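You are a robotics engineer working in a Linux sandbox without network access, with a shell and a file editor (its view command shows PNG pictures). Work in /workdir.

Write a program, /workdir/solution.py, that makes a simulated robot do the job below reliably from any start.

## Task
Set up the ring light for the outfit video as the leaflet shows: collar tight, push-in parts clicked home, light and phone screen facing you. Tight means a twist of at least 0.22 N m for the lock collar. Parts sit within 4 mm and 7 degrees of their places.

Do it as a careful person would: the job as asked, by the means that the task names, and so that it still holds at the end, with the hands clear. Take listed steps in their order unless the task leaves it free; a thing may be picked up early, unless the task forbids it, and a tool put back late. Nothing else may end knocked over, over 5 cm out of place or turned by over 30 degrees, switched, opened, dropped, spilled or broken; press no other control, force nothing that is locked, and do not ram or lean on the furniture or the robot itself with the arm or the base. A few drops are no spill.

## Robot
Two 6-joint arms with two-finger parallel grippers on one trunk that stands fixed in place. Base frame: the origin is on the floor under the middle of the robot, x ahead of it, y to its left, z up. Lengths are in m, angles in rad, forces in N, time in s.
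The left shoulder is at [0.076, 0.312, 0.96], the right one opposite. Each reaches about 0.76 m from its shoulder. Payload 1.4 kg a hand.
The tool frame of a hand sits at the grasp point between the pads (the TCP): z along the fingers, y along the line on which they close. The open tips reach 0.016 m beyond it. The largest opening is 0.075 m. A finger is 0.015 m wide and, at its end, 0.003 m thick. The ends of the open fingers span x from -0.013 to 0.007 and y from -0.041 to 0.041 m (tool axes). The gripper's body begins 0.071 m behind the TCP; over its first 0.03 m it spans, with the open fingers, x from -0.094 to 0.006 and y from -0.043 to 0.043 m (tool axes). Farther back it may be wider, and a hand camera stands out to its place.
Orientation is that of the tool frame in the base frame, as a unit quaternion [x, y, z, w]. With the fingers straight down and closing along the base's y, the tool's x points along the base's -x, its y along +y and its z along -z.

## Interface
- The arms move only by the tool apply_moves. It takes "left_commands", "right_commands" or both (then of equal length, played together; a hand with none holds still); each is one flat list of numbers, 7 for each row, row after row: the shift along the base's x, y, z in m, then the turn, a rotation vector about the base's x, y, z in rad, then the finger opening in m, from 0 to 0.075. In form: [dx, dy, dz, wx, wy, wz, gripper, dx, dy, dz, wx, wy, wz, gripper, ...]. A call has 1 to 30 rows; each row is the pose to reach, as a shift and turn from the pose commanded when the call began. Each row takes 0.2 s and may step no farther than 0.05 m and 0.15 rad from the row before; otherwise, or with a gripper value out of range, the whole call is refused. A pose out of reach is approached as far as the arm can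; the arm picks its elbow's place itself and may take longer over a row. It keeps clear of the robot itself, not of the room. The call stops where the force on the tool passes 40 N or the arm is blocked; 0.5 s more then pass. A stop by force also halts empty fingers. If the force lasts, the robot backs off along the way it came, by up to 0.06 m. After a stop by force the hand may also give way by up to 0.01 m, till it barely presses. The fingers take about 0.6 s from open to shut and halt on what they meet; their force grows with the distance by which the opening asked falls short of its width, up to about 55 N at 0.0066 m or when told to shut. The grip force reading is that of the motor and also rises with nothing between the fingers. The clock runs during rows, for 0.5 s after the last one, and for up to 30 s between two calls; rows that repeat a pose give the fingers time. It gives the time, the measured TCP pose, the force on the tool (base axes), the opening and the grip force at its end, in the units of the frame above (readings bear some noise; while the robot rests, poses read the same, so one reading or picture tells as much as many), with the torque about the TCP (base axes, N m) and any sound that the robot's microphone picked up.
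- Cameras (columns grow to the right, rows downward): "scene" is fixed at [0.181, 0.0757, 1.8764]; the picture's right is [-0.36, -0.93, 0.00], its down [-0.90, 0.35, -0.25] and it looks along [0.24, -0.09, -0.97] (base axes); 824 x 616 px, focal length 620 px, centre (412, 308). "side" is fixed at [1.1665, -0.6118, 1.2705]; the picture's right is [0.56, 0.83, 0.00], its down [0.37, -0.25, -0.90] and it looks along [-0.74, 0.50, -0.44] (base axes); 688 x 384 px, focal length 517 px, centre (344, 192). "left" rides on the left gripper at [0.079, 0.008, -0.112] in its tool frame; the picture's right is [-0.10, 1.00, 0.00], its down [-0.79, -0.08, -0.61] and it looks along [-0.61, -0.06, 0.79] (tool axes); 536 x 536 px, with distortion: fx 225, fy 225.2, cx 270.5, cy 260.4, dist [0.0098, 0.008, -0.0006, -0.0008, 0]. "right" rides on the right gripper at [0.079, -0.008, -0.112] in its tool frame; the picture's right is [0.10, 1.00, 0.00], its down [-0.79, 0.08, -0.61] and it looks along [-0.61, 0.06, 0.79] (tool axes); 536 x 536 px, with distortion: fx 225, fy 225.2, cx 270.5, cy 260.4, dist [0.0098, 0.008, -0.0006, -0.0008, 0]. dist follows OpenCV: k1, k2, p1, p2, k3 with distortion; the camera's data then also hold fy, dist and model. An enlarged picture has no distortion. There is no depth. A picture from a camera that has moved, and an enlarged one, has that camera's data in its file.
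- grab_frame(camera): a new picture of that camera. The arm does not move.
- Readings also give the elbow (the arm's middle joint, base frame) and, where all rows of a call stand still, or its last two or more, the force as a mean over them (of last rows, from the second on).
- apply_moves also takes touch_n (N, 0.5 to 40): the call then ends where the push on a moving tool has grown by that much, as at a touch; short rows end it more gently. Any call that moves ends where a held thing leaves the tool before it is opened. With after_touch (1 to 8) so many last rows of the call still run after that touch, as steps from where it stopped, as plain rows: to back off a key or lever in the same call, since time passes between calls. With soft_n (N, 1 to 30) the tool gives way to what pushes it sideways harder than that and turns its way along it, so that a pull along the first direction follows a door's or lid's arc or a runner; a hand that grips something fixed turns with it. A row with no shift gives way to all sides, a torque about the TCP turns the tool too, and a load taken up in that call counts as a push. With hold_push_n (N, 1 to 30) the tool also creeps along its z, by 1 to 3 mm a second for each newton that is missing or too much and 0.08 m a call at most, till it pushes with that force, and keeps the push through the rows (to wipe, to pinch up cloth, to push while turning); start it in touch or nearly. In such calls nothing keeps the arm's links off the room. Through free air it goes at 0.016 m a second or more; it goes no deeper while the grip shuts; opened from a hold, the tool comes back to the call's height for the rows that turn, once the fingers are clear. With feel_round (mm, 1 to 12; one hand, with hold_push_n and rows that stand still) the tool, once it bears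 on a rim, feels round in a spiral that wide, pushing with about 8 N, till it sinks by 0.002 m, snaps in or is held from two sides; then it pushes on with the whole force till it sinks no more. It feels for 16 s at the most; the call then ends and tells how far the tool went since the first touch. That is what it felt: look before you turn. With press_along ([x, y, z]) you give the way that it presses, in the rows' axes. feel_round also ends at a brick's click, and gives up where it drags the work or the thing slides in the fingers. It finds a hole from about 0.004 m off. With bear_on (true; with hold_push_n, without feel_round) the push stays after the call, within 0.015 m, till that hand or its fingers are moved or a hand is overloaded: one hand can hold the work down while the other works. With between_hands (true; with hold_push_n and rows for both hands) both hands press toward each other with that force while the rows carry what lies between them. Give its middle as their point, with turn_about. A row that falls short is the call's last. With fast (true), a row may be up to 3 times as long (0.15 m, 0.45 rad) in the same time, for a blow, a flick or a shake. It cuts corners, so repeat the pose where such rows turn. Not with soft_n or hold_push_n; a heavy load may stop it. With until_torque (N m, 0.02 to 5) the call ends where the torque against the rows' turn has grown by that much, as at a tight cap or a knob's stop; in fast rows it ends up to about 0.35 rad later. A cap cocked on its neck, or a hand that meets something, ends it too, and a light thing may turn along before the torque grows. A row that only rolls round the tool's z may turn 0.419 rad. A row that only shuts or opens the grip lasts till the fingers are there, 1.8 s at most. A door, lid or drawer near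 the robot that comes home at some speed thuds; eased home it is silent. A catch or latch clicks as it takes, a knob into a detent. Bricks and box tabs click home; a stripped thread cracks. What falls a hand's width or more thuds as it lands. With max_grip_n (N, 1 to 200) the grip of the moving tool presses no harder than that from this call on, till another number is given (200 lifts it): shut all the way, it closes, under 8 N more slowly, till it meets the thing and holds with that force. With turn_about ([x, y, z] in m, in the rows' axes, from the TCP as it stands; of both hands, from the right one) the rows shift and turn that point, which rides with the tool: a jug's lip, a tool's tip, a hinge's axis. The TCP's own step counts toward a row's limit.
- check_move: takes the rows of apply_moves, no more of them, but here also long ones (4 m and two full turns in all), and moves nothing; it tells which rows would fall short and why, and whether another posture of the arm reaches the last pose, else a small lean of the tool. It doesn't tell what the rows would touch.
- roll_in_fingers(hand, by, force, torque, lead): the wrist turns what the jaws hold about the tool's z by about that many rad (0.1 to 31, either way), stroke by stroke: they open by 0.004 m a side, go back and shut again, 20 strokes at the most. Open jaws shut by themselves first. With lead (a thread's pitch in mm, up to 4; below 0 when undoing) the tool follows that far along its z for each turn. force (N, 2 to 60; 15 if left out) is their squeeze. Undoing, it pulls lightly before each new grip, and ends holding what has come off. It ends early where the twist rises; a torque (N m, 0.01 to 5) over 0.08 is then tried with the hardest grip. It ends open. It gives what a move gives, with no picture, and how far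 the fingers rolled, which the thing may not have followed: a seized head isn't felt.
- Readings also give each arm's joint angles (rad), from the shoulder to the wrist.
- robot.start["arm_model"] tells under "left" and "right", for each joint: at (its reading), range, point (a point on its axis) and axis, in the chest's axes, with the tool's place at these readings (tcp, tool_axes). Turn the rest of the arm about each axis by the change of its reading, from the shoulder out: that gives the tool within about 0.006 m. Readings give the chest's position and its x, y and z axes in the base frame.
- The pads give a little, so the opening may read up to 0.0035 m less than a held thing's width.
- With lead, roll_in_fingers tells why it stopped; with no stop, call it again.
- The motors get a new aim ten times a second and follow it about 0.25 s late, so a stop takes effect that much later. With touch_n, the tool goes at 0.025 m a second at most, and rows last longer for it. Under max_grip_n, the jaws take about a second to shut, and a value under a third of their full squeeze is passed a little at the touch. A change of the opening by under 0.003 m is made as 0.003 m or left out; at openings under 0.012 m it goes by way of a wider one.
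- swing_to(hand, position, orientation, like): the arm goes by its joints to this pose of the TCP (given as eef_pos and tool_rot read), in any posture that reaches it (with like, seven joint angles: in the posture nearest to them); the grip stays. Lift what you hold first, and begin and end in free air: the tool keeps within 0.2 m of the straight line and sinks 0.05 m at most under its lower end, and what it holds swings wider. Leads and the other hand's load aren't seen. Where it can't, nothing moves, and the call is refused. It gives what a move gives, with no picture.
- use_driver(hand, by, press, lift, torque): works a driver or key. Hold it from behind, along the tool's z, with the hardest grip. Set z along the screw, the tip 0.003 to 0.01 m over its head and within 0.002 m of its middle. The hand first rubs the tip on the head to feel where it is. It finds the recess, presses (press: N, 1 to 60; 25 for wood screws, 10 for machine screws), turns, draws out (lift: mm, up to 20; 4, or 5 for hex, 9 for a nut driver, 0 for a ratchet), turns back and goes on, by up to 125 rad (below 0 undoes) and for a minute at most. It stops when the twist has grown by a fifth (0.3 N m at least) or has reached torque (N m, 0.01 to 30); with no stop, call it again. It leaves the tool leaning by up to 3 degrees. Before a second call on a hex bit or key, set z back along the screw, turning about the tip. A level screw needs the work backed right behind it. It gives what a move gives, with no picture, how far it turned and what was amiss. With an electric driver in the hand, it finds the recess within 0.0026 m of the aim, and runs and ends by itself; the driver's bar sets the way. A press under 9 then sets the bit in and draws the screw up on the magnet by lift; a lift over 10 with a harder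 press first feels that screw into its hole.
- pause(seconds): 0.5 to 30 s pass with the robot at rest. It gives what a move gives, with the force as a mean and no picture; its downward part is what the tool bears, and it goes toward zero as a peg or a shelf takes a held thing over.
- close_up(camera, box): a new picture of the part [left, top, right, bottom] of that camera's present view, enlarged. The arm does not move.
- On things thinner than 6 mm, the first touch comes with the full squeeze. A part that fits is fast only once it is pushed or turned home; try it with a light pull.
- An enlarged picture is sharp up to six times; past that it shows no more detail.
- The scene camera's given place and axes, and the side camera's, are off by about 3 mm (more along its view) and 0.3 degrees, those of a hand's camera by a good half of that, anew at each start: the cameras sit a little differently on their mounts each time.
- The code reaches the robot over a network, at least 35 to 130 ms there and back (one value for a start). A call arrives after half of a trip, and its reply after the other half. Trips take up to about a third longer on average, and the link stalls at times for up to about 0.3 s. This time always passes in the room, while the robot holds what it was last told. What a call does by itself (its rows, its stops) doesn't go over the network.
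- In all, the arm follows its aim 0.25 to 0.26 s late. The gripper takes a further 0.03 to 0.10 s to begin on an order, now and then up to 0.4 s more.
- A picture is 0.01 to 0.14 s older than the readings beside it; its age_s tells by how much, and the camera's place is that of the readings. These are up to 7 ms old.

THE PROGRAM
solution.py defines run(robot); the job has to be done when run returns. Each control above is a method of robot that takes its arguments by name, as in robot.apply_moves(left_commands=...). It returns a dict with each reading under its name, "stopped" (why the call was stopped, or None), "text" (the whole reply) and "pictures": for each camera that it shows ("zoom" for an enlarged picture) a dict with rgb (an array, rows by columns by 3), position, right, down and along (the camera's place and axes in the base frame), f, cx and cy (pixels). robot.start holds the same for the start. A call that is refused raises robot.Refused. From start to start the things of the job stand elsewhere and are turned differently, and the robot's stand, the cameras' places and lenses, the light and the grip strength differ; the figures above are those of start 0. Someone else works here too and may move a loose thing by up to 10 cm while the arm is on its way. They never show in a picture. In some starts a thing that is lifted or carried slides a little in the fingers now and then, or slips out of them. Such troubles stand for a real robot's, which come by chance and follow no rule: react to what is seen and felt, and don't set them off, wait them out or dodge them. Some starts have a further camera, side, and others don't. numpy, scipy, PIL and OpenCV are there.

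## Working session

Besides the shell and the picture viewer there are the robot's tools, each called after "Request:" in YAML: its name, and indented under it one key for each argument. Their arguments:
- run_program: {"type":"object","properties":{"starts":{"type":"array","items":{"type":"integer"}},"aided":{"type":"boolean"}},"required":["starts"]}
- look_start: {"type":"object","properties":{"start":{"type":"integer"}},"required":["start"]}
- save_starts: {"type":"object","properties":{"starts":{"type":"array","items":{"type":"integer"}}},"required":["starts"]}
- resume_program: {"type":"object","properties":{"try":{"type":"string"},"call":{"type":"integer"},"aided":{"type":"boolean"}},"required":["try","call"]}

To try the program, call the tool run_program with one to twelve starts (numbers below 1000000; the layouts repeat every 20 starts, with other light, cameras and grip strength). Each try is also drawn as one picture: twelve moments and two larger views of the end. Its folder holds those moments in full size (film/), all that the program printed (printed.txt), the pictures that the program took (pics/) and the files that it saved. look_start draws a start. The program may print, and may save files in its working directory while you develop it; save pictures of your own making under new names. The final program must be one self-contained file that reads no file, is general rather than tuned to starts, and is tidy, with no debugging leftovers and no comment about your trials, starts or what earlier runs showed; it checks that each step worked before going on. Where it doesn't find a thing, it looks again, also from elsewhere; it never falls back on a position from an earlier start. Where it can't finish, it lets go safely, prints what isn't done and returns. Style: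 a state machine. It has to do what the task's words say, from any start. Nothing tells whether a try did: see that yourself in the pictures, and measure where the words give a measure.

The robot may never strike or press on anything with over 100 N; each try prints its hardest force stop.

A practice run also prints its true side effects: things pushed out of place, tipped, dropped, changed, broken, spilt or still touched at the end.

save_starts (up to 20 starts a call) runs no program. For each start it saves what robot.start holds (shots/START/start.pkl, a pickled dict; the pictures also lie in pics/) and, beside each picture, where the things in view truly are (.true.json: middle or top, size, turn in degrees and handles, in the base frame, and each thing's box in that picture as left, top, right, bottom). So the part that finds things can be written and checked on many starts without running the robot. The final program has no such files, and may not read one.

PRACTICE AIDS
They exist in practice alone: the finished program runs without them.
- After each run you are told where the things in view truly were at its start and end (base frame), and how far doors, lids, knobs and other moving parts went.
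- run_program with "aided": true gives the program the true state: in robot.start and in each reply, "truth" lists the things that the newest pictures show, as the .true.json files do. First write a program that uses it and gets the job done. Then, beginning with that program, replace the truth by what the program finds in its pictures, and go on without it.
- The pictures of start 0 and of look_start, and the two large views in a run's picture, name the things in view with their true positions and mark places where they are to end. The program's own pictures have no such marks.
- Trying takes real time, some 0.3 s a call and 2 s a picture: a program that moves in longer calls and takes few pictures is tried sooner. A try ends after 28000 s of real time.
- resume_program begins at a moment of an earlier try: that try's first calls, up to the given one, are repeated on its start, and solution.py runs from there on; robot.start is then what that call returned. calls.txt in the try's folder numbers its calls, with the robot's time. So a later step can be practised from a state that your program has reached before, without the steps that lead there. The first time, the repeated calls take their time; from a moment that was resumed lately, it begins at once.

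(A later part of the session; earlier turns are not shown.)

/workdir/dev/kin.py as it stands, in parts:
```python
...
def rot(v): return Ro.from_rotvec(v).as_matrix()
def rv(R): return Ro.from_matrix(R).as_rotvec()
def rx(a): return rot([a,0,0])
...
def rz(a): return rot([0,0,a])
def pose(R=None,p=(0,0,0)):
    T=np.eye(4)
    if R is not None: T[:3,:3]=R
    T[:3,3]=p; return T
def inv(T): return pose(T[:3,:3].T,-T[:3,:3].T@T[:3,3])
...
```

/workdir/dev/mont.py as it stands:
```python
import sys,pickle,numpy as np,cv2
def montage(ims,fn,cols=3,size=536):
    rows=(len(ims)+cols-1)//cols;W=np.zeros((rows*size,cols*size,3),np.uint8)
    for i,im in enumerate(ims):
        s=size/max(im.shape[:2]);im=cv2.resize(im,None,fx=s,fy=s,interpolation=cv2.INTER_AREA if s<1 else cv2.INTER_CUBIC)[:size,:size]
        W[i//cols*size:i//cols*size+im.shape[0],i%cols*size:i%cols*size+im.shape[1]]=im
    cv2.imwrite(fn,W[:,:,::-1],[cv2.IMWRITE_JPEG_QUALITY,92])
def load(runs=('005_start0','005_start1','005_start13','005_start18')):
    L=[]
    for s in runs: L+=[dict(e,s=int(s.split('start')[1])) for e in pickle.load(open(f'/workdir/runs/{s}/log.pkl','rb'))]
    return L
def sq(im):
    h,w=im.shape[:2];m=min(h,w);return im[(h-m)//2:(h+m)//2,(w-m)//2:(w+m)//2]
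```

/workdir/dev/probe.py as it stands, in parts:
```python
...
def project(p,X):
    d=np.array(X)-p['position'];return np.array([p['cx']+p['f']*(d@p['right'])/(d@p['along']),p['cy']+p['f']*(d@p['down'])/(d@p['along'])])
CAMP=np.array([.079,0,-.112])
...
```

View /workdir/v/a.jpg

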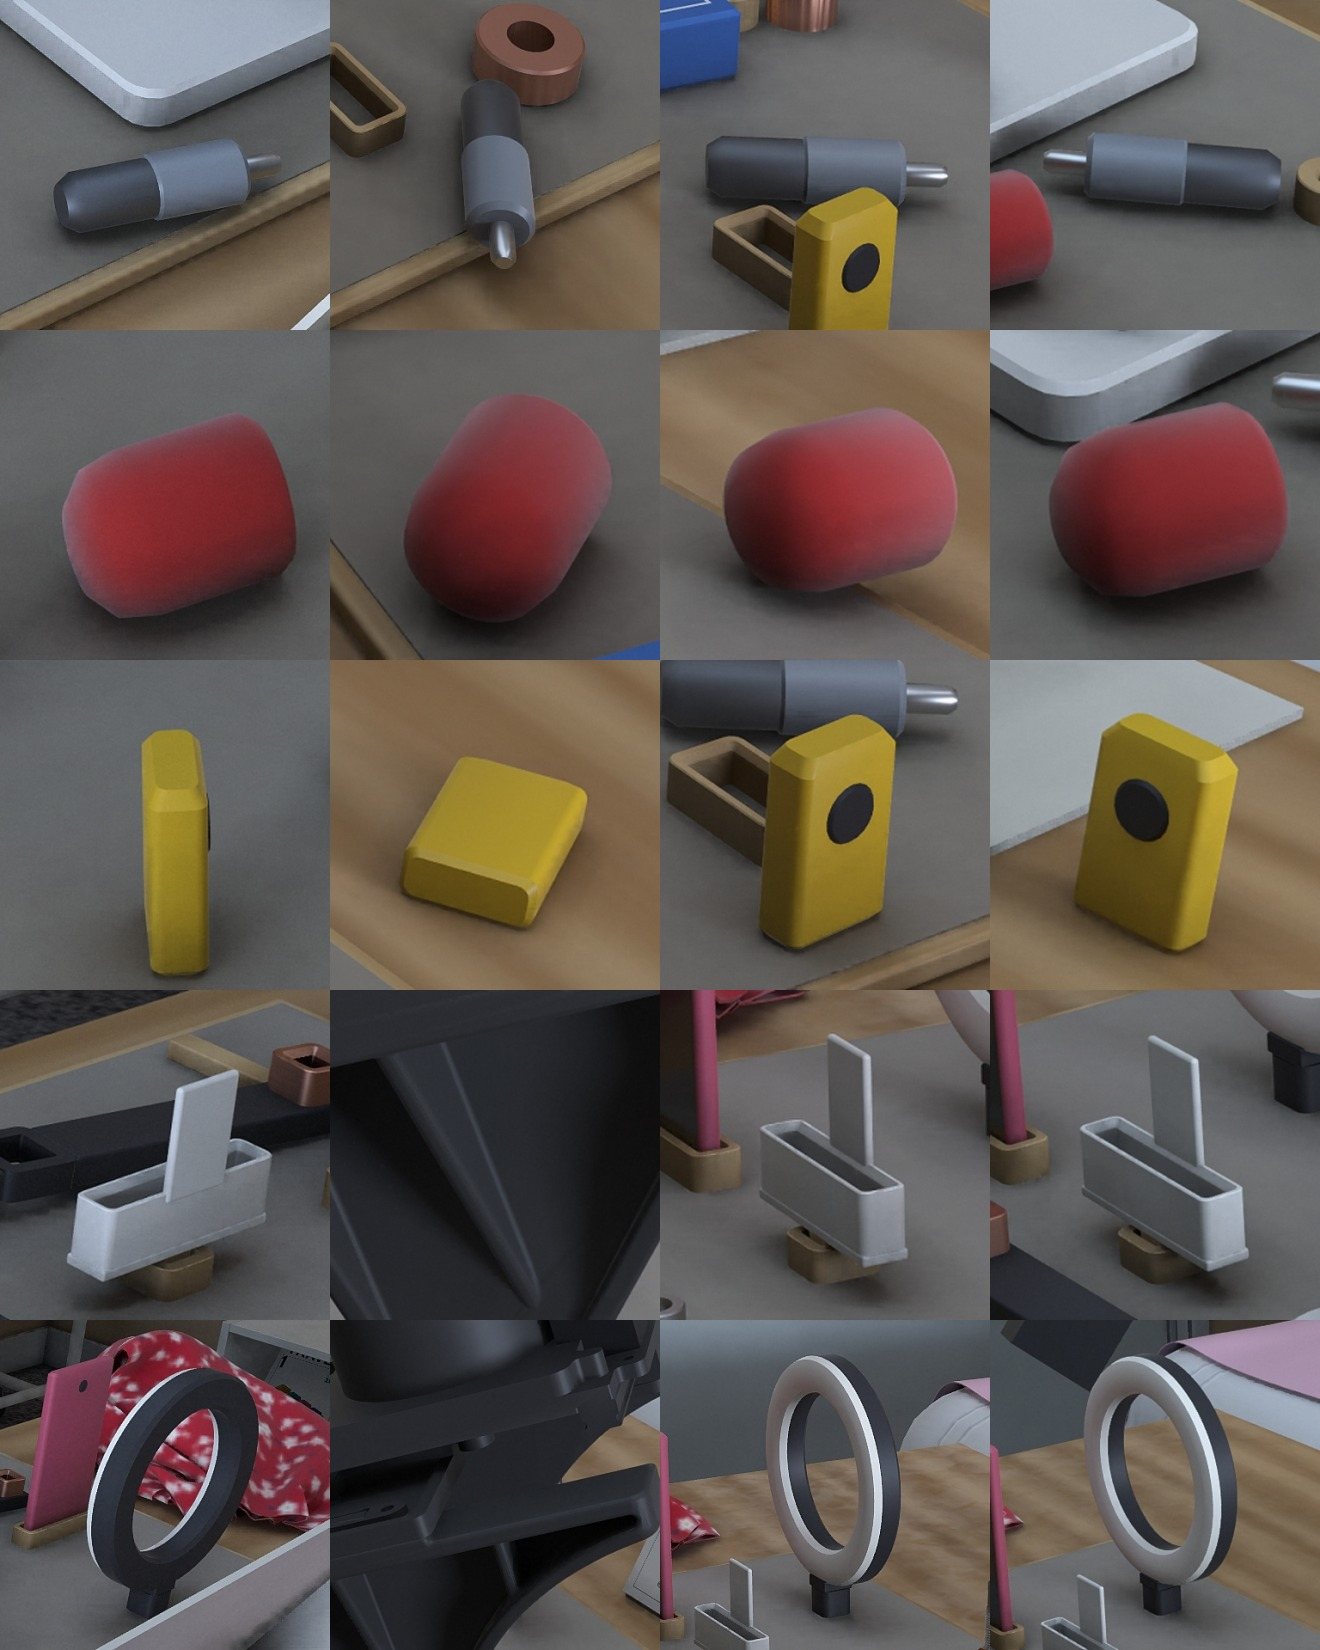

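View /workdir/v/b.jpg

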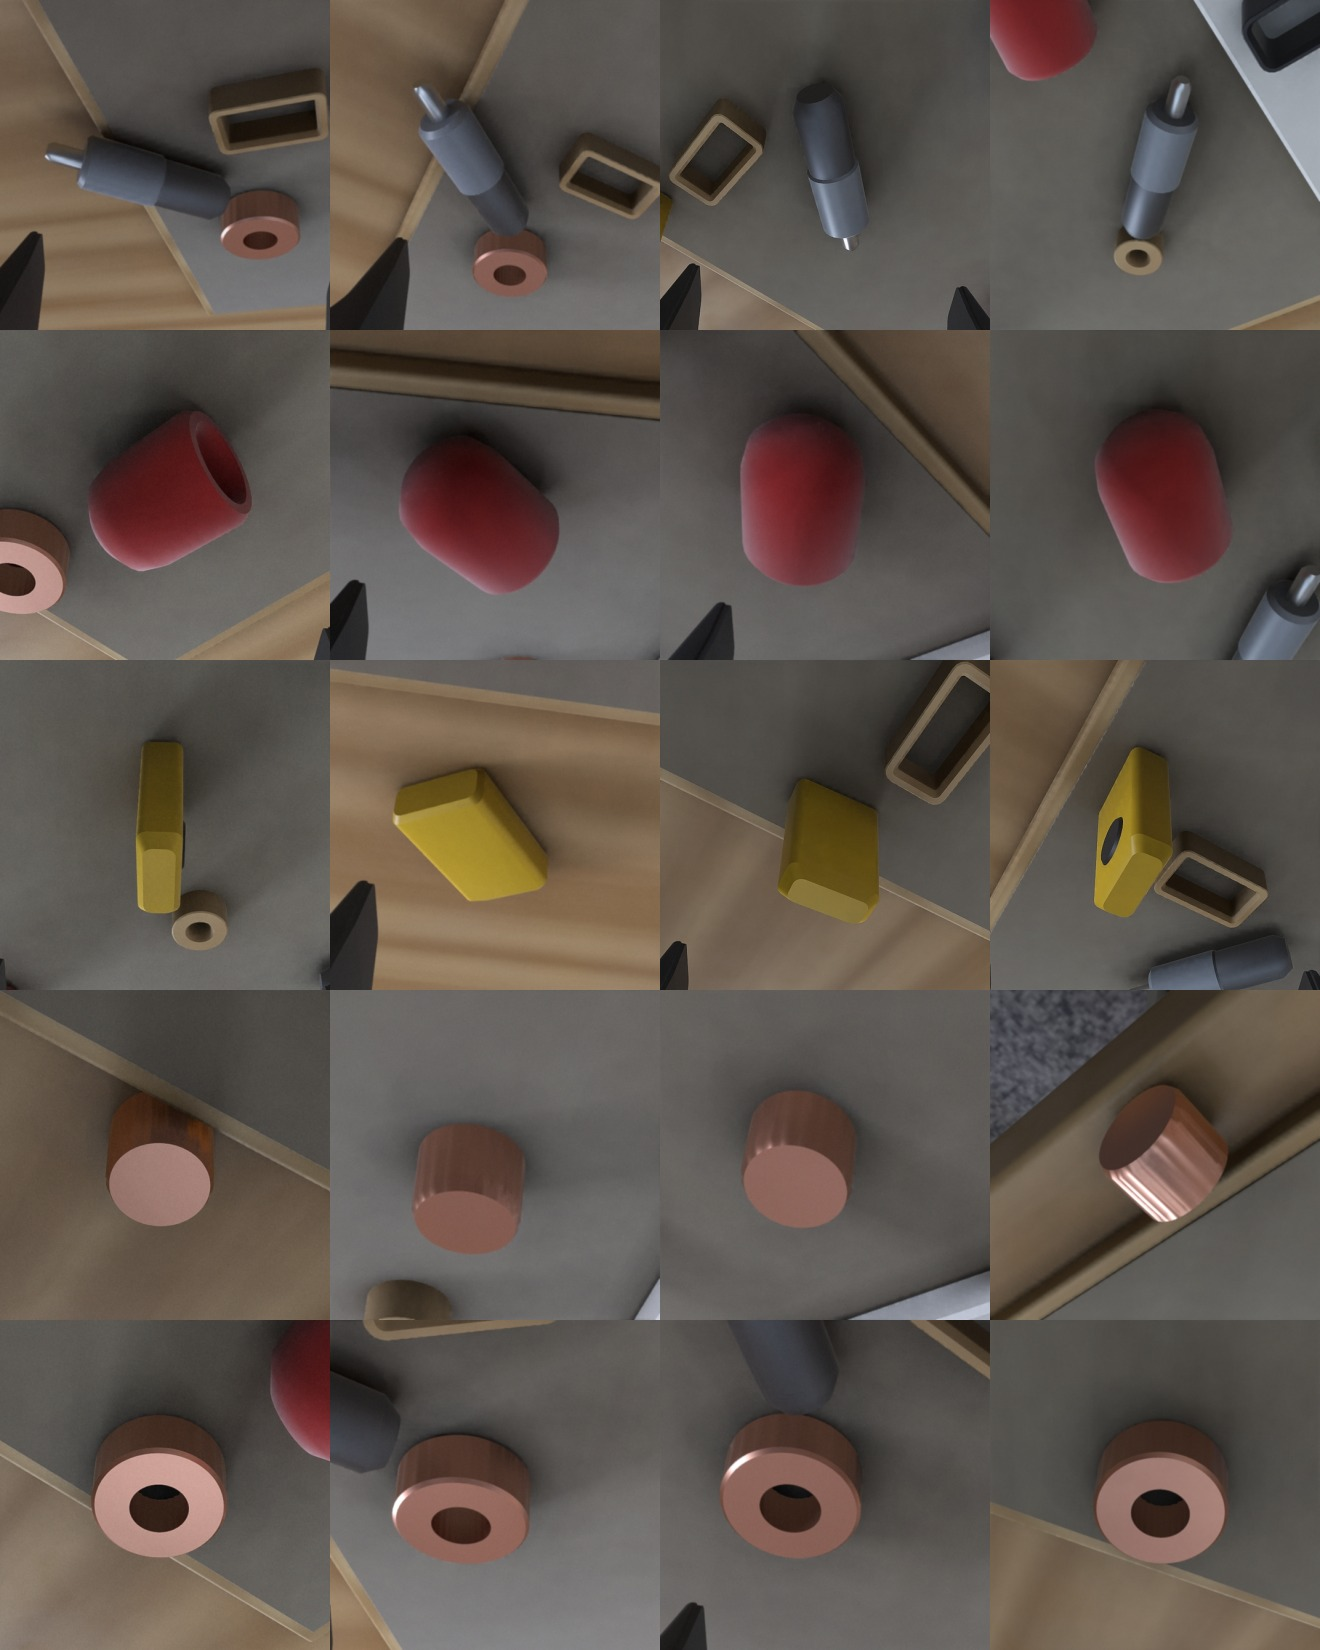

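```bash
cd /workdir; cat >> dev/mont.py <<'E'
import json
from kin import *
def truth(s,name,k=0):
    t=json.load(open(f'/workdir/shots/{s}/pics/000_scene.true.json'))['things']
    return [o for o in t if o['name']==name][k]
def rect(p,T,ax,ay,xr,yr,mm=5,grid=10):
    """picture resampled on the plane through T's origin spanned by its axes ax, ay; mm px per mm"""
    xs=np.arange(xr[0],xr[1],1/mm);ys=np.arange(yr[1],yr[0],-1/mm)
    X,Yy=np.meshgrid(xs,ys);P=T[:3,3]+X[...,None]*T[:3,ax]/1e3+Yy[...,None]*T[:3,ay]/1e3-p['position']
    z=P@p['along'];u=p['cx']+p['f']*(P@p['right'])/z-.5;v=p['cy']+p['f']*(P@p['down'])/z-.5
    im=cv2.remap(p['rgb'],u.astype('f4'),v.astype('f4'),cv2.INTER_CUBIC)
    im=(255*(im/255.)**.65).astype('u1');o=im.copy()
    for x in range(int(np.ceil(xr[0]/grid))*grid,xr[1],grid):
        c=int((x-xr[0])*mm);cv2.line(o,(c,0),(c,9999),(0,255,0),1);cv2.putText(im,str(x),(c+2,10),0,.35,(255,0,0))
    for y in range(int(np.ceil(yr[0]/grid))*grid,yr[1],grid):
        c=int((yr[1]-y)*mm);cv2.line(o,(0,c),(9999,c),(0,255,0),1);cv2.putText(im,str(y),(0,c-2),0,.35,(255,0,0))
    return cv2.addWeighted(im,.8,o,.2,0)
def save(fn,*ims):
    h=max(i.shape[0] for i in ims);cv2.imwrite(fn,np.hstack([np.pad(i,((0,h-i.shape[0]),(0,4),(0,0))) for i in ims])[:,:,::-1],[cv2.IMWRITE_JPEG_QUALITY,92])
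E
python3 - <<'E'
import sys;sys.path.insert(0,'dev')
from mont import *
L=load()
def get(n,c,s): return [e for e in L if e['name']==n and e['cam']==c and e['s']==s][0]['pic']
def TT(s,n,z): o=truth(s,n);return pose(rz(np.radians(o['yaw'])),[*o['centre'][:2],z])
a=rect(get('light stand base','scene',13),TT(13,'light stand base',.741),0,1,(-140,140),(-85,85),3.6)
T=TT(1,'light stand base',.729)@pose(None,(0,.04,0))
b=rect(get('light stand base','side',1),T,0,2,(-40,40),(-5,140),5)
save('v/a.jpg',a,b)
E
```

```text
(no output)
```

View /workdir/v/a.jpg

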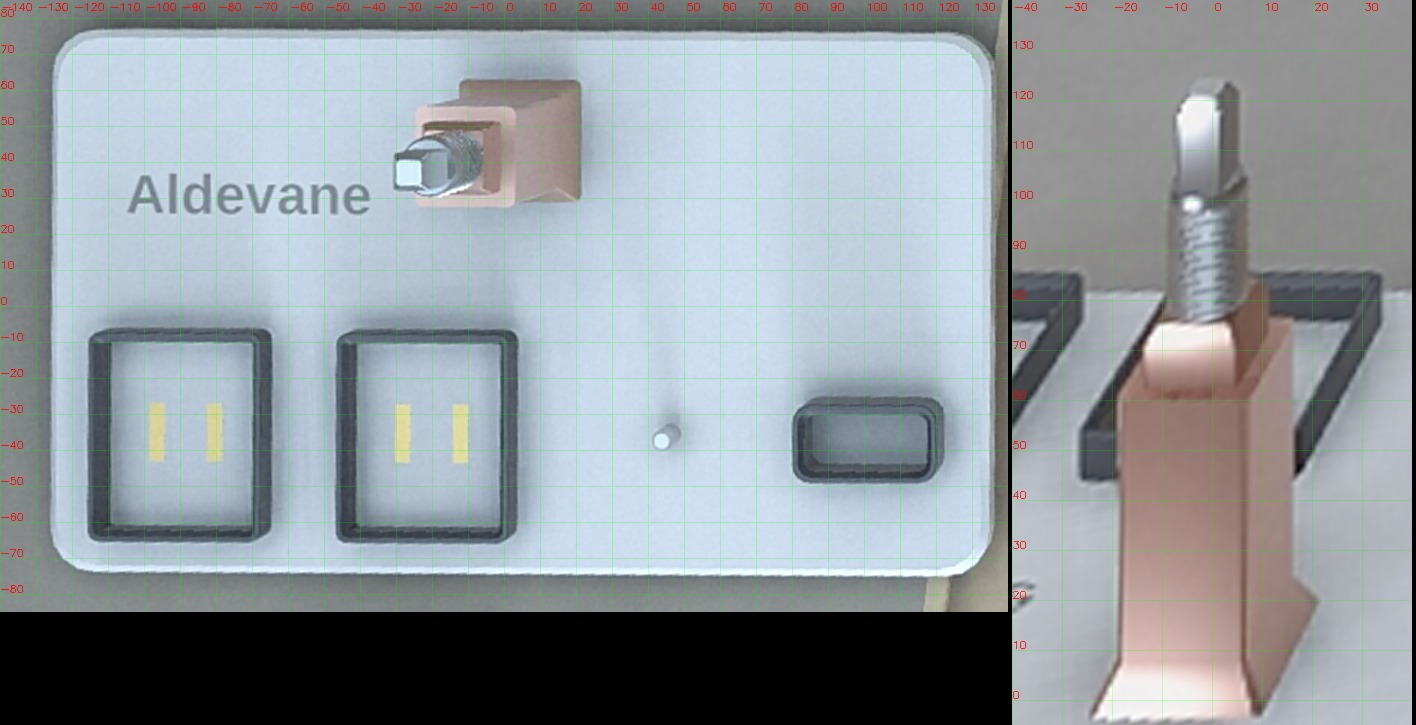

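```bash
cd /workdir; cat >> dev/mont.py <<'E'
def stack(fn,*rows):
    R=[]
    for ims in rows:
        h=max(i.shape[0] for i in ims);R.append(np.hstack([np.pad(i,((0,h-i.shape[0]+4),(0,4),(0,0))) for i in ims]))
    w=max(r.shape[1] for r in R);cv2.imwrite(fn,np.vstack([np.pad(r,((0,0),(0,w-r.shape[1]),(0,0))) for r in R])[:,:,::-1],[cv2.IMWRITE_JPEG_QUALITY,92])
E
python3 - <<'E'
import sys;sys.path.insert(0,'dev')
from mont import *
L=load()
def get(n,c,s): return [e for e in L if e['name']==n and e['cam']==c and e['s']==s][0]['pic']
def TT(s,n,z,k=0): o=truth(s,n,k);return pose(rz(np.radians(o['yaw'])),[*o['centre'][:2],z])
a=rect(get('crossbar','scene',13),TT(13,'crossbar',.751),0,1,(-165,165),(-28,28),4.5)
b=rect(get('phone cradle','scene',13),TT(13,'phone cradle',.77),0,1,(-50,50),(-25,25),5)
c=rect(get('battery pack','scene',13),TT(13,'battery pack',.756,1),0,1,(-30,30),(-32,32),5)
d=rect(get('microphone','scene',13),TT(13,'microphone',.74),0,1,(-45,45),(-45,45),4)
e=rect(get('microphone windshield','scene',18),TT(18,'microphone windshield',.747),0,1,(-32,32),(-32,32),5)
x=[q['pic']['rgb'] for n in ('phone cradle','ring light','crossbar','phone') for q in [w for w in L if w['name']==n and w['cam']=='left'][1:5:2]]
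x=[cv2.resize((255*(i/255.)**.65).astype('u1'),(375,375),interpolation=cv2.INTER_AREA) for i in x]
stack('v/a.jpg',[a],[b,c,d,e],x[:4],x[4:])
E
```

```text
(no output)
```

View /workdir/v/a.jpg

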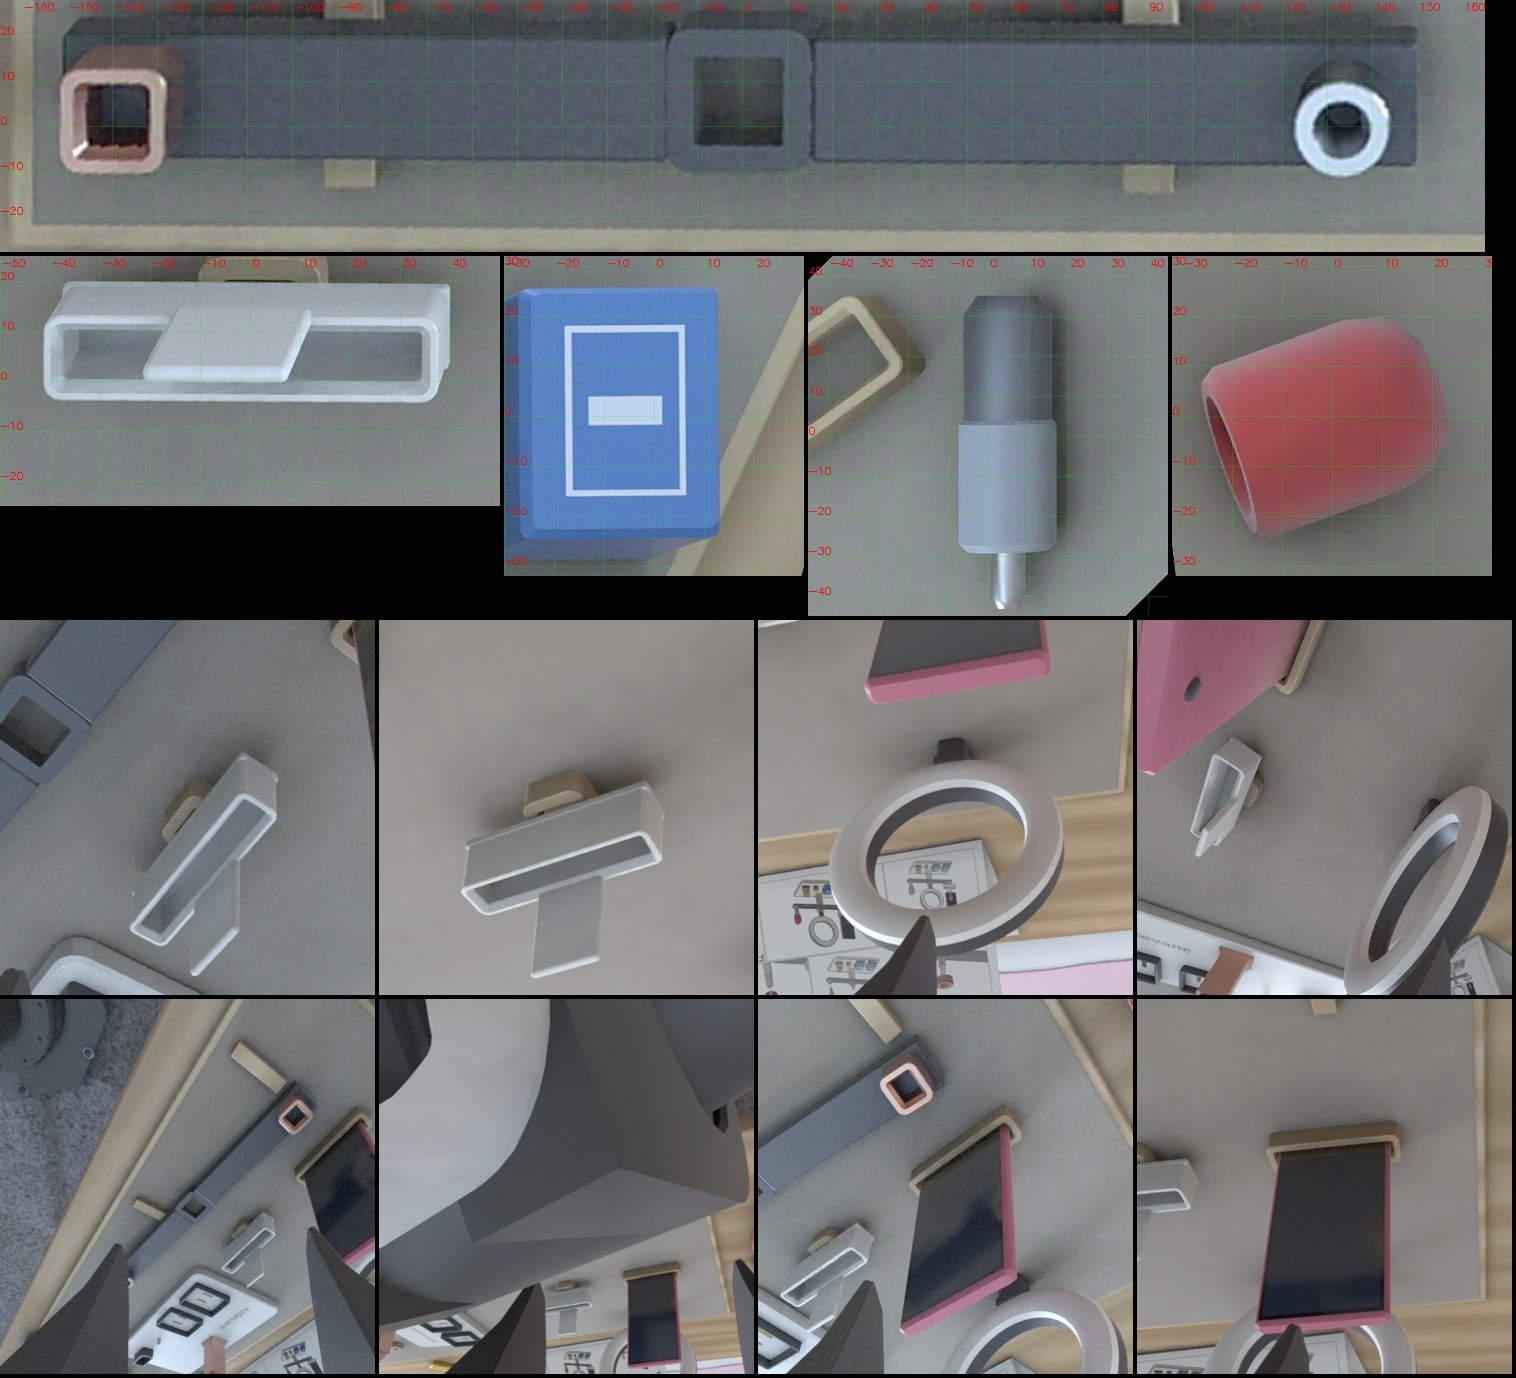

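```bash
cd /workdir; cat > dev/geo.py <<'E'
import numpy as np, cv2
from kin import *

def cross(a, b):
    return np.stack([a[..., 1] * b[..., 2] - a[..., 2] * b[..., 1], a[..., 2] * b[..., 0] - a[..., 0] * b[..., 2],
                     a[..., 0] * b[..., 1] - a[..., 1] * b[..., 0]], -1)
def unit(v): return v / (np.linalg.norm(v, axis=-1, keepdims=True) + 1e-12)
def apply(T, X): return X @ T[:3, :3].T + T[:3, 3]
def twist(x, about):
    R = rot(x[3:]); return pose(R, about + x[:3] - R @ about)

class Loft:
    def __init__(self, colour, section, profile, at=(0, 0, 0), turn=None, crease=24, arc=None):
        hx, hy, r = (section,) * 3 if np.isscalar(section) else section
        round_ = np.isscalar(section)
        k = arc or ((12 if r > 40 else 7 if r > 6 else 4) if round_ else 4 if r > 2.6 else 2 if r > .9 else 1)
        ang = np.concatenate([(c + np.arange(k + (not round_)) / k) * np.pi / 2 for c in range(4)])
        quad = np.repeat(np.arange(4), k + (not round_))
        sx, sy = np.array([1, -1, -1, 1])[quad], np.array([1, 1, -1, -1])[quad]
        rings = []
        for z, inset in profile:
            if inset is None:
                rings.append(np.tile([0., 0., z], (len(ang), 1)))
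            else:
                c = r - inset if round_ else max(r - inset, .15)
                rings.append(np.c_[sx * (hx - inset - c) + c * np.cos(ang), sy * (hy - inset - c) + c * np.sin(ang), np.full(len(ang), z)])
        self.frame = pose(turn, np.array(at) / 1e3)
        self.colour = colour
        self.V = V = apply(self.frame, np.concatenate(rings) / 1e3)
        n, m = len(ang), len(profile)
        i, j = np.meshgrid(np.arange(m - 1), np.arange(n), indexing='ij')
        i, j = i.ravel(), j.ravel(); j1 = (j + 1) % n
        self.F = F = np.c_[i * n + j, i * n + j1, (i + 1) * n + j1, (i + 1) * n + j]
        self.N = N = unit(cross(V[F[:, 2]] - V[F[:, 0]], V[F[:, 3]] - V[F[:, 1]]) * 1e6)
        below = np.where(i > 0, i - 1, m - 2 if profile[0] == profile[-1] else 0) * n + j
        E = np.r_[F[:, [0, 1]], F[:, [1, 2]]]
        EF = np.r_[np.c_[i * n + j, below], np.c_[i * n + j, i * n + j1]]
        keep = np.linalg.norm(V[E[:, 0]] - V[E[:, 1]], axis=1) > 1e-6
        self.E, self.EF = E[keep], EF[keep]
        bend = (N[self.EF[:, 0]] * N[self.EF[:, 1]]).sum(1)
        self.sharp = (bend < np.cos(np.radians(crease))) & ((np.arange(len(E)) < len(F))[keep] | (r < 2.6))

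class Shape:
    def __init__(self, *lofts):
        self.lofts = lofts
        v0 = np.cumsum([0] + [len(l.V) for l in lofts]); f0 = np.cumsum([0] + [len(l.F) for l in lofts])
        self.V = np.concatenate([l.V for l in lofts]); self.N = np.concatenate([l.N for l in lofts])
        self.F = np.concatenate([l.F + a for l, a in zip(lofts, v0)])
        self.E = np.concatenate([l.E + a for l, a in zip(lofts, v0)])
        self.EF = np.concatenate([l.EF + a for l, a in zip(lofts, f0)])
        self.sharp = np.concatenate([l.sharp for l in lofts])
        self.v0, self.f0 = v0, f0
        self.loft_of = np.repeat(np.arange(len(lofts)), np.diff(f0))
        self.D = (self.N * self.V[self.F[:, 0]]).sum(1)
        self.mid = (self.V.min(0) + self.V.max(0)) / 2
        self.radius = np.linalg.norm(self.V - self.mid, axis=1).max()

    def cast(self, eye, points, want=False):
        """Share of the way from eye to each point at which the ray first meets the shape (inf: never)."""
        d = points - eye
        first = np.full(len(d), np.inf); face = np.full(len(d), -1)
        gap = self.D - self.N @ eye
        dirs = unit(d); rel = self.V - eye
        for l in range(len(self.lofts)):
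            v = unit(rel[self.v0[l]:self.v0[l + 1]]); axis = unit(v.mean(0)); cone = (v @ axis).min()
            near = np.flatnonzero(dirs @ axis >= cone - 1e-7) if cone > 0 else np.arange(len(d))
            f = self.f0[l] + np.flatnonzero(gap[self.f0[l]:self.f0[l + 1]] < 0)
            if not len(near) or not len(f): continue
            Q = rel[self.F[f]]; W = cross(np.roll(Q, -1, 1), Q)
            dn = d[near]
            inside = dn @ W[:, 0].T >= -1e-14
            for k in (1, 2, 3): inside &= dn @ W[:, k].T >= -1e-14
            a, b = np.nonzero(inside)
            t = gap[f[b]] / np.minimum((dn[a] * self.N[f[b]]).sum(1), -1e-12)
            np.minimum.at(first, near[a], t)
            if want:
                best = t <= first[near[a]]; face[near[a[best]]] = f[b[best]]
        return (first, face) if want else first

class View:
    def __init__(self, pic):
        self.rgb = pic['rgb']; self.f, self.c = float(pic['f']), np.array([pic['cx'], pic['cy']], float)
        U, _, Vt = np.linalg.svd(np.c_[pic['right'], pic['down'], pic['along']])
        self.T = pose(U @ Vt, pic['position'])
        self.size = np.array(self.rgb.shape[1::-1])
        self.log = np.log(cv2.GaussianBlur(self.rgb.astype('f4'), (0, 0), .8) + 25)
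    def project(self, X, T=None):
        T = self.T if T is None else T
        P = (X - T[:3, 3]) @ T[:3, :3]; z = np.maximum(P[..., 2], 1e-3)
        return P[..., :2] / z[..., None] * self.f + self.c, z
    def ray(self, uv):
        uv = (np.asarray(uv, float) - self.c) / self.f
        return np.concatenate([uv, np.ones(uv.shape[:-1] + (1,))], -1) @ self.T[:3, :3].T
    def sample(self, img, uv):
        uv = (uv - .5).astype('f4')
        return cv2.remap(img, uv[..., 0], uv[..., 1], cv2.INTER_LINEAR, borderMode=cv2.BORDER_REPLICATE)

def edge_points(view, shape, T, blockers=(), most=500, gap=3.):
    """Visible outline and crease points: dict of model points X, picture normals n, pixels uv, outline flags."""
    eye = apply(inv(T), view.T[:3, 3])
    front = shape.N @ eye > shape.D
    fa, fb = front[shape.EF[:, 0]], front[shape.EF[:, 1]]
    e = np.flatnonzero((fa != fb) | (fa & fb & shape.sharp))
    uv, z = view.project(apply(T, shape.V))
    a, b = shape.E[e].T
    ok = (z[a] > .02) & (z[b] > .02) & (np.maximum(uv[a], uv[b]) > 0).all(1) & (np.minimum(uv[a], uv[b]) < view.size).all(1)
    e, a, b = e[ok], a[ok], b[ok]
    length = np.minimum(np.linalg.norm(uv[b] - uv[a], axis=1), 900); ends = np.cumsum(length)
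    total = ends[-1] if len(e) else 0.
    step = max(gap, total / (most * 1.7))
    s = np.arange(step / 2, total, step); k = np.searchsorted(ends, s)
    t = 1 - (ends[k] - s) / length[k]; e, a, b = e[k], a[k], b[k]
    X = shape.V[a] * (1 - t[:, None]) + shape.V[b] * t[:, None]
    W = apply(T, X); p, _ = view.project(W)
    keep = np.flatnonzero(((p > 4) & (p < view.size - 4)).all(1))
    far = np.linalg.norm(X - eye, axis=1)
    keep = keep[shape.cast(eye, X[keep]) > 1 - 4e-4 / far[keep]]
    for other, To in blockers:
        if len(keep):
            Ti = inv(To); keep = keep[other.cast(apply(Ti, view.T[:3, 3]), apply(Ti, W[keep])) > 1 - 2e-3 / far[keep]]
    e, a, b = e[keep], a[keep], b[keep]
    along = unit(uv[b] - uv[a]); n = np.c_[-along[:, 1], along[:, 0]] * np.where(fa[e], 1, -1)[:, None]
    return dict(X=X[keep], uv=p[keep], n=n, outline=fa[e] != fb[e], a=a, b=b, t=t[keep], step=step,
                loft=shape.loft_of[shape.EF[e, 0]])

def edge_peaks(view, pts, reach, count=4):
    """Offsets along each normal at which the picture has an edge of that direction, and their strengths."""
    n = pts['n']; along = np.c_[n[:, 1], -n[:, 0]]
    s = np.arange(-reach - 2, reach + 3.)
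    line = pts['uv'][:, None] + n[:, None] * s[None, :, None]
    lanes = [view.sample(view.log, line + along[:, None] * k) for k in (-2., 0., 2.)]
    mean = sum(lanes) / 3
    g = np.sqrt(((mean[:, 2:] - mean[:, :-2]) ** 2).mean(2)) / 2
    side = np.sqrt(((lanes[2] - lanes[0]) ** 2).mean(2))[:, 2:-2] / 4
    mid, lo, hi = g[:, 1:-1], g[:, :-2], g[:, 2:]
    power = np.where((mid > lo) & (mid >= hi), np.maximum(mid - 1.5 * side - .004, 0), 0)
    shift = s[2:-2] + .5 * (hi - lo) / np.maximum(2 * mid - lo - hi, 1e-6)
    power = power / (power + .03)
    top = np.argsort(-power, axis=1)[:, :count]
    return np.take_along_axis(shift, top, 1).clip(-reach - 1, reach + 1), np.take_along_axis(power, top, 1)

def best_shift(view, pts, reach):
    """Picture shift that lays the model's edges on the picture's."""
    k = max(1., reach / 14)
    small = cv2.resize(view.log, None, fx=1 / k, fy=1 / k, interpolation=cv2.INTER_AREA)
    gx, gy = cv2.Sobel(small, -1, 1, 0) / 8, cv2.Sobel(small, -1, 0, 1) / 8
    xx, yy, xy = (gx * gx).mean(2), (gy * gy).mean(2), (gx * gy).mean(2)
    m = np.sqrt(xx + yy) + 1e-6; w = 1 / (m * (m + .025))
    r = int(np.ceil(reach / k))
    field = np.pad(np.dstack([(xx - yy) * w, 2 * xy * w]), ((r + 1, r + 1), (r + 1, r + 1), (0, 0)))
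    pick = slice(None, None, max(1, len(pts['uv']) // 250))
    uv, n = (pts['uv'][pick] / k).astype(int) + 1, pts['n'][pick]
    windows = np.lib.stride_tricks.sliding_window_view(field, (2 * r + 1, 2 * r + 1), (0, 1))[uv[:, 1], uv[:, 0]]
    score = np.einsum('ncij,nc->ij', windows, np.c_[n[:, 0] ** 2 - n[:, 1] ** 2, 2 * n[:, 0] * n[:, 1]].astype('f4')) / len(uv)
    o = np.arange(-r, r + 1)
    i, j = np.unravel_index(np.argmax(score * (1 - .15 * (o[:, None] ** 2 + o ** 2) / r ** 2)), score.shape)
    return np.array([o[j], o[i]]) * k, score[i, j]

def linearise(view, T, pts, about):
    """Offsets of the model points along their normals, and how they change with a twist of the thing."""
    W = apply(T, pts['X']); P = (W - view.T[:3, 3]) @ view.T[:3, :3]; z = P[:, 2:].clip(1e-3)
    off = ((P[:, :2] / z * view.f + view.c - pts['uv']) * pts['n']).sum(1)
    g = (np.c_[pts['n'], -(pts['n'] * P[:, :2] / z).sum(1)] * view.f / z) @ view.T[:3, :3].T
    return off, np.c_[g, cross(W - about, g)]

def associate(off, peaks, sigma):
    r = peaks[0] - off[:, None]
    w = peaks[1] * np.exp(-.5 * (r / sigma) ** 2)
    total = w.sum(1)
    return (w * r).sum(1) / (total + 1e-9), total / (total + .2)

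def fit_single(view, shape, T, reach=20, blockers=(), spread=(.01, .1), shift=True):
    """Dev: free pose of one thing in one view."""
    if shift:
        pts = edge_points(view, shape, T, blockers)
        if len(pts['X']) < 10: return T, 0, pts
        s, _ = best_shift(view, pts, reach); z = view.project(apply(T, shape.mid))[1]
        T = pose(None, view.T[:3, :2] @ s * z / view.f) @ T
    T0 = T; about = apply(T, shape.mid); prior = np.diag(1 / np.repeat(spread, 3) ** 2)
    for sig in ((8, 6, 4), (4, 3, 2), (2, 1.5, 1), (1, 1, 1)) if shift else ((1.5, 1, 1),):
        pts = edge_points(view, shape, T, blockers)
        if len(pts['X']) < 10: return T, 0, pts
        peaks = edge_peaks(view, pts, int(2.5 * sig[0]) + 1)
        for s in np.repeat(sig, 3):
            off, J = linearise(view, T, pts, about); r, w = associate(off, peaks, s)
            x = np.r_[apply(T, shape.mid) - about, rv(T[:3, :3] @ T0[:3, :3].T)]
            k = w * 60 / len(w) / s ** 2
            T = twist(np.linalg.solve((J.T * k) @ J + prior, (J.T * k) @ r - prior @ x), about) @ T
    pts['r'], pts['w'], pts['J'] = r, w, J
    return T, w.mean(), pts

def draw(view, *sets, k=1):
    im = cv2.resize((255 * (view.rgb / 255.) ** .7).astype('u1'), None, fx=k, fy=k, interpolation=cv2.INTER_CUBIC)
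    for pts in sets:
        for i, u in enumerate(pts['uv']):
            good = 'w' not in pts or pts['w'][i] > .4
            cv2.circle(im, tuple(((u * k - .5) * 16).astype(int)), 10, (0, 255, 0) if good else (255, 0, 255), -1, cv2.LINE_AA, 4)
    return im
E
cat > dev/models0.py <<'E'
from geo import *
def solid(z0,z1,lo=(0,0),hi=(0,0)):
    p=[(z0,None)]
    p+=[(z0,lo[0]),(z0+lo[1],0)] if lo[0] else [(z0,0)]
    p+=[(z1-hi[1],0),(z1,hi[0])] if hi[0] else [(z1,0)]
    return p+[(z1,None)]
def tube(z0,z1,wall,lead=(0,0)):
    return [(z0,0),(z1,0)]+([(z1,wall-lead[0]),(z1-lead[1],wall)] if lead[0] else [(z1,wall)])+[(z0,wall),(z0,0)]
FWD=rx(np.pi/2)
def base(th=12,ch=2,cz=2,r=12,b1=-90,b2=-22,by=-35,bx=24,bh=29,bz=10,bw=3.3,bl=1.2,px=45,pz=12,pr=2.8,dx=100,dhx=19.7,dhy=10.5,dz=14,dw=3.2,dl=1.2,dr=6,py=45,fl=17,fz=8,pw=13,p1=72,tw=9.5,p2=84,tc=1.5,tr=8,p3=110,sw=5,sc=1.5,p4=129,cx=8,cy=8):
    return Shape(Loft('white',(130,75,r),solid(0,th,hi=(ch,cz))),
      *[Loft('black',(bx,bh,3),tube(th,th+bz,bw,(bl,2)),(x,by,0)) for x in (b1,b2)],
      *[Loft('gold',(2,cy,.2),solid(th,th+.3),(x+s*cx,by,0)) for x in (b1,b2) for s in (-1,1)],
      Loft('steel',pr,solid(th,th+pz,hi=(.8,1.5)),(px,by,0)),
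      Loft('black',(dhx,dhy,dr),tube(th,th+dz,dw,(dl,2)),(dx,by,0)),
      Loft('copper',(pw,pw,2),[(th,None),(th,pw-fl),(th+fz,0),(p1,0),(p1,None)],(0,py,0)),
      Loft('copper',(tw,tw,.5),solid(p1,p2,hi=(tc,3)),(0,py,0)),
      Loft('steel',tr,solid(p2,p3,hi=(1,1)),(0,py,0)),
      Loft('steel',(sw,sw,.5),solid(p3,p4,hi=(sc,3)),(0,py,0)))
def battery(h=26.5,r=3,c0=1.5,z0=2,c1=2,z1=3,lx=12,ly=17,lw=1.2,mx=7.5,my=3):
    return Shape(Loft('blue',(20,25,r),solid(0,h,(c0,z0),(c1,z1))),Loft('white',(lx,ly,.2),tube(h,h+.1,lw)),Loft('white',(mx,my,.2),solid(h,h+.1)))
def remote(hy=6.5,r=4,c0=1.5,z0=2,c1=2,z1=4,bz=35,br=7,bt=1):
    return Shape(Loft('yellow',(16,hy,r),solid(0,52,(c0,z0),(c1,z1))),Loft('black',br,solid(hy,hy+bt),(0,0,bz),FWD))
def knob(h=18.5,c=1.2,cz=3):
    return Shape(Loft('copper',13,[(10,None),(10,10),(0,10),(0,0),(h-cz,0),(h,c),(h,None)],crease=15))
def collar(c=1,w=11):
    return Shape(Loft('copper',19,[(0,w),(0,c),(c,0),(16-c,0),(16,c),(16,w),(0,w)]))
def mic(pr=3.5,pc=1.2,pz=3,z1=14,bc=1.5,bz=2,z2=46,hr=10,hc=3,hz=5):
    return Shape(Loft('steel',pr,solid(0,z1,(pc,pz))),Loft('grey',11,solid(z1,z2,(bc,bz))),Loft('dark',hr,solid(z2,78,hi=(hc,hz))))
def shield(hole=5.5,c0=2,z0=4,z1=32,c2=3,z2=39,c3=9):
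    return Shape(Loft('red',18,[(30,None),(30,hole+2),(3,hole+2),(0,hole),(0,c0),(z0,0),(z1,0),(z2,c2),(44,c3),(44,None)],crease=50))
def cradle(pw=6,pz=14,fx=39.5,fy=9,fz=18,wx=39,wy=8,wz=40,ww=3.3,wl=1.7,tx=14,ty=6.5,tt=1.5,r=3.5):
    return Shape(Loft('white',(pw,pw,.5),solid(0,pz,(1.2,2))),Loft('white',(fx,fy,1),solid(pz,fz)),Loft('white',(wx,wy,r),tube(fz,wz,ww,(wl,3))),Loft('white',(tx,tt,1),solid(wz,78),(0,ty,0)))
def ring(cz=103,w=25,b=-10,m=7,f=13,fi=3,sw=9,sz=17,nw=11,ny=9,nz=26):
    return Shape(Loft('black',80,[(b,w),(b,0),(m,0),(m,w),(b,w)],(0,0,cz),FWD),Loft('white',80,[(m,w),(m,0),(f,fi),(f,w-fi),(m,w)],(0,0,cz),FWD),
      Loft('black',(sw,sw,3),tube(0,sz,sw-5.3)),Loft('black',(nw,ny,1),solid(sz,nz)))
def phone(r=2.5,c0=1.5,z0=2,c1=1.5,z1=3,sx=32,sz=67,sc=71):
    return Shape(Loft('pink',(35,4,r),solid(0,142,(c0,z0),(c1,z1))),Loft('black',(sx,sz,.3),solid(4,4.2),(0,0,sc),FWD))
def bar(hy=13,h=12,bw=16,br=6,hw=6,e=150,cx=-138,sw=11.5,sr=4.5,w=5,l=1.5,mx=135,mr=10.5,mw=6.5,ml=2):
    return Shape(Loft('dark',(bw,bw,br),tube(0,h,hw)),*[Loft('dark',((e-bw)/2,hy,1),solid(0,h),(s*(e+bw)/2,0,0)) for s in (-1,1)],
      Loft('copper',(sw,sw,sr),tube(h,26,w,(l,2)),(cx,0,0)),Loft('steel',mr,tube(h,26,mw,(ml,2)),(mx,0,0)))
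NAMES={'light stand base':base,'battery pack':battery,'shutter remote':remote,'dimmer knob':knob,'lock collar':collar,'microphone':mic,'microphone windshield':shield,'phone cradle':cradle,'ring light':ring,'phone':phone,'crossbar':bar}
E
cat > dev/fitmodel.py <<'E'
import sys,inspect,time
from mont import *
from models0 import *
np.set_printoptions(precision=2,suppress=True,linewidth=170)
L=load()
def start_poses(o,shape):
    c=np.array(o['centre']);y=np.radians(o['yaw']);t=np.radians(o['tilt'])
    if o['tilt']<2: Rs=[rz(y)]
    elif o['name']=='crossbar': Rs=[rz(y)@rot([t*np.cos(a),t*np.sin(a),0]) for a in np.arange(4)*np.pi/2]
    else: Rs=[rz(a)@rx(t) for a in np.arange(18)*np.pi/9]
    return [pose(R,c-R@shape.mid) for R in Rs]
def views(name,shape):
    out=[];world={}
    for e in L:
        if e['name']!=name: continue
        o=truth(e['s'],name,1 if name=='battery pack' else 0);v=View(e['pic'])
        z=v.project(np.array(o['centre']))[1];reach=(.012 if e['cam'] in('scene','side') else .03)*v.f/z
        if e['cam']=='scene':
            T,q,_=max((fit_single(v,shape,T,reach,spread=(.003,.1)) for T in start_poses(o,shape)),key=lambda a:a[1]);world[e['s']]=pose(T[:3,:3] if o['tilt']>=2 else rz(np.radians(o['yaw'])));world[e['s']][:3,3]=o['centre']-world[e['s']][:3,:3]@shape.mid
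        else:
            cands=[world[e['s']]]+([] if e['cam']=='side' else [twist(np.r_[v.T[:3,2]*d,v.T[:3,2]*a],np.array(o['centre']))@world[e['s']] for d in(-.008,.008) for a in (-.05,.05)])
            T,q,_=max((fit_single(v,shape,T,reach,spread=(.005,.05)) for T in cands),key=lambda a:a[1])
        out.append(dict(v=v,T=T,q=q,e=e,T0=world[e['s']]))
    return out
def refine(name,fixed=(),iters=8,**over):
    fn=NAMES[name];P={k:float(v.default) for k,v in inspect.signature(fn).parameters.items()};P.update(over);P0=dict(P)
    keys=[k for k in P if k not in fixed];VS=views(name,fn(**P))
    qs=np.array([w['q'] for w in VS]);VS=[w for w in VS if w['q']>.72*np.percentile(qs,80)]
    for it in range(iters):
        S=fn(**P);dV=[]
        for k in keys:
            V=fn(**dict(P,**{k:P[k]+.001})).V;dV.append((V-S.V)/.001 if V.shape==S.V.shape else S.V*0)
        dV=np.array(dV)
        H=np.eye(len(keys))/1.5**2;g=H@np.array([P0[k]-P[k] for k in keys])
        for w in VS:
            v=w['v'];w['T'],w['q'],_=fit_single(v,S,w['T'],shift=False,spread=(.005,.05));pts=edge_points(v,S,w['T'],most=1200)
            z=v.project(apply(w['T'],S.mid))[1];sig=max(1,[1.5,1.2,.9,.6,.4,.3][min(it,5)]*1e-3*v.f/z)
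            off,J=linearise(v,w['T'],pts,apply(w['T'],S.mid));r,k=associate(off,edge_peaks(v,pts,int(3*sig)+1),sig)
            dX=dV[:,pts['a']]*(1-pts['t'])[:,None]+dV[:,pts['b']]*pts['t'][:,None]
            Jp=np.einsum('kni,ni->nk',dX,J[:,:3]@w['T'][:3,:3]);A=np.c_[Jp,J];k=k/sig**2*.3
            HH=(A.T*k)@A;gg=(A.T*k)@r;n=len(keys);B=HH[:n,n:]@np.linalg.inv(HH[n:,n:]+np.diag([1/.003**2]*3+[1/.03**2]*3))
            H+=HH[:n,:n]-B@HH[n:,:n];g+=gg[:n]-B@gg[n:]
        d=np.linalg.solve(H,g)
        for k,x in zip(keys,d): P[k]+=1.3*x
    sd=np.sqrt(np.diag(np.linalg.inv(H)))
    print(name,len(VS),'of',len(qs),'q',np.mean([w['q'] for w in VS]).round(2),' '.join(f"{k}={P[k]:.2f}"+('?' if s>.3 else '') for k,s in zip(keys,sd)))
    S=fn(**P)
    for w in VS: w['T'],w['q'],w['pts']=fit_single(w['v'],S,w['T'],shift=False,spread=(.005,.05))
    return P,VS
if __name__=='__main__':
    P,VS=refine('light stand base')
    for w in VS:
        D=w['T0']@inv(w['T']);print(w['e']['s'],w['e']['cam'],round(w['q'],2),'cam shift mm',(apply(D,w['v'].T[:3,3])-w['v'].T[:3,3])*1e3,'deg',np.degrees(rv(D[:3,:3])))
    save('/workdir/v/a.jpg',*[draw(w['v'],w['pts'],k=1.5) for w in [w for w in VS if w['e']['cam']=='right'][4:6]])
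E
cd dev; export OMP_NUM_THREADS=1 OPENBLAS_NUM_THREADS=1; time python3 fitmodel.py
```

```text
light stand base 18 of 18 q 0.66 th=14.89 ch=0.09 cz=0.22? r=12.10 b1=-92.10 b2=-24.06 by=-36.40 bx=23.44 bh=28.48 bz=9.88 bw=2.48 bl=2.28 px=42.18 pz=11.95? pr=2.72 dx=98.16 dhx=19.44 dhy=10.44 dz=15.47 dw=2.60 dl=2.52 dr=4.94 py=44.55 fl=17.02 fz=9.83? pw=12.99 p1=74.05 tw=9.21 p2=85.51 tc=1.76 tr=7.44 p3=109.53 sw=4.43 sc=1.22 p4=130.80 cx=8.02 cy=7.83
0 scene 0.71 cam shift mm [-17.12  -2.73  -8.17] deg [-0.11 -0.53 -0.18]
0 side 0.64 cam shift mm [-0.06 -2.87 -0.52] deg [0.34 0.08 0.16]
0 right 0.65 cam shift mm [-7.73 -2.02 -6.22] deg [-0.43 -2.08  0.74]
1 scene 0.74 cam shift mm [ 2.13  9.25 -0.31] deg [-0.7   0.64  0.18]
1 side 0.66 cam shift mm [ 1.36 -5.65 -4.18] deg [ 0.44 -0.1   0.16]
1 right 0.64 cam shift mm [-0.55 -1.04 -3.43] deg [0.61 1.44 0.6 ]
1 right 0.67 cam shift mm [ 0.35  0.65 -3.38] deg [0.02 1.48 0.13]
1 right 0.64 cam shift mm [-0.93  1.38 -2.8 ] deg [0.35 1.39 0.29]
13 scene 0.7 cam shift mm [ 0.  -5.5 -3.3] deg [0.23 0.33 0.31]
13 side 0.7 cam shift mm [  5.43 -17.34  -0.77] deg [0.22 0.   0.6 ]
13 right 0.7 cam shift mm [-0.25 -9.71 -1.35] deg [-0.06  2.6  -0.84]
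13 right 0.67 cam shift mm [ 0.31 -6.71  0.41] deg [-0.89  1.9  -0.99]
13 right 0.68 cam shift mm [ 0.71 -8.51 -1.32] deg [-0.18  2.87 -0.9 ]
18 scene 0.72 cam shift mm [-11.09  -0.13   2.59] deg [ 0.03 -0.44  0.25]
18 side 0.63 cam shift mm [-8.32 -4.89 -6.02] deg [ 0.15 -0.59  0.03]
18 right 0.65 cam shift mm [-1.74 -5.3  -2.73] deg [-2.62 -1.45  2.87]
18 right 0.62 cam shift mm [-6.17 -3.33 -3.12] deg [-2.31 -0.4   3.4 ]
18 right 0.69 cam shift mm [ 3.65  1.01 -0.22] deg [-1.44 -1.5   3.62]
real	0m5.681s
user	0m5.280s
sys	0m0.320s
```

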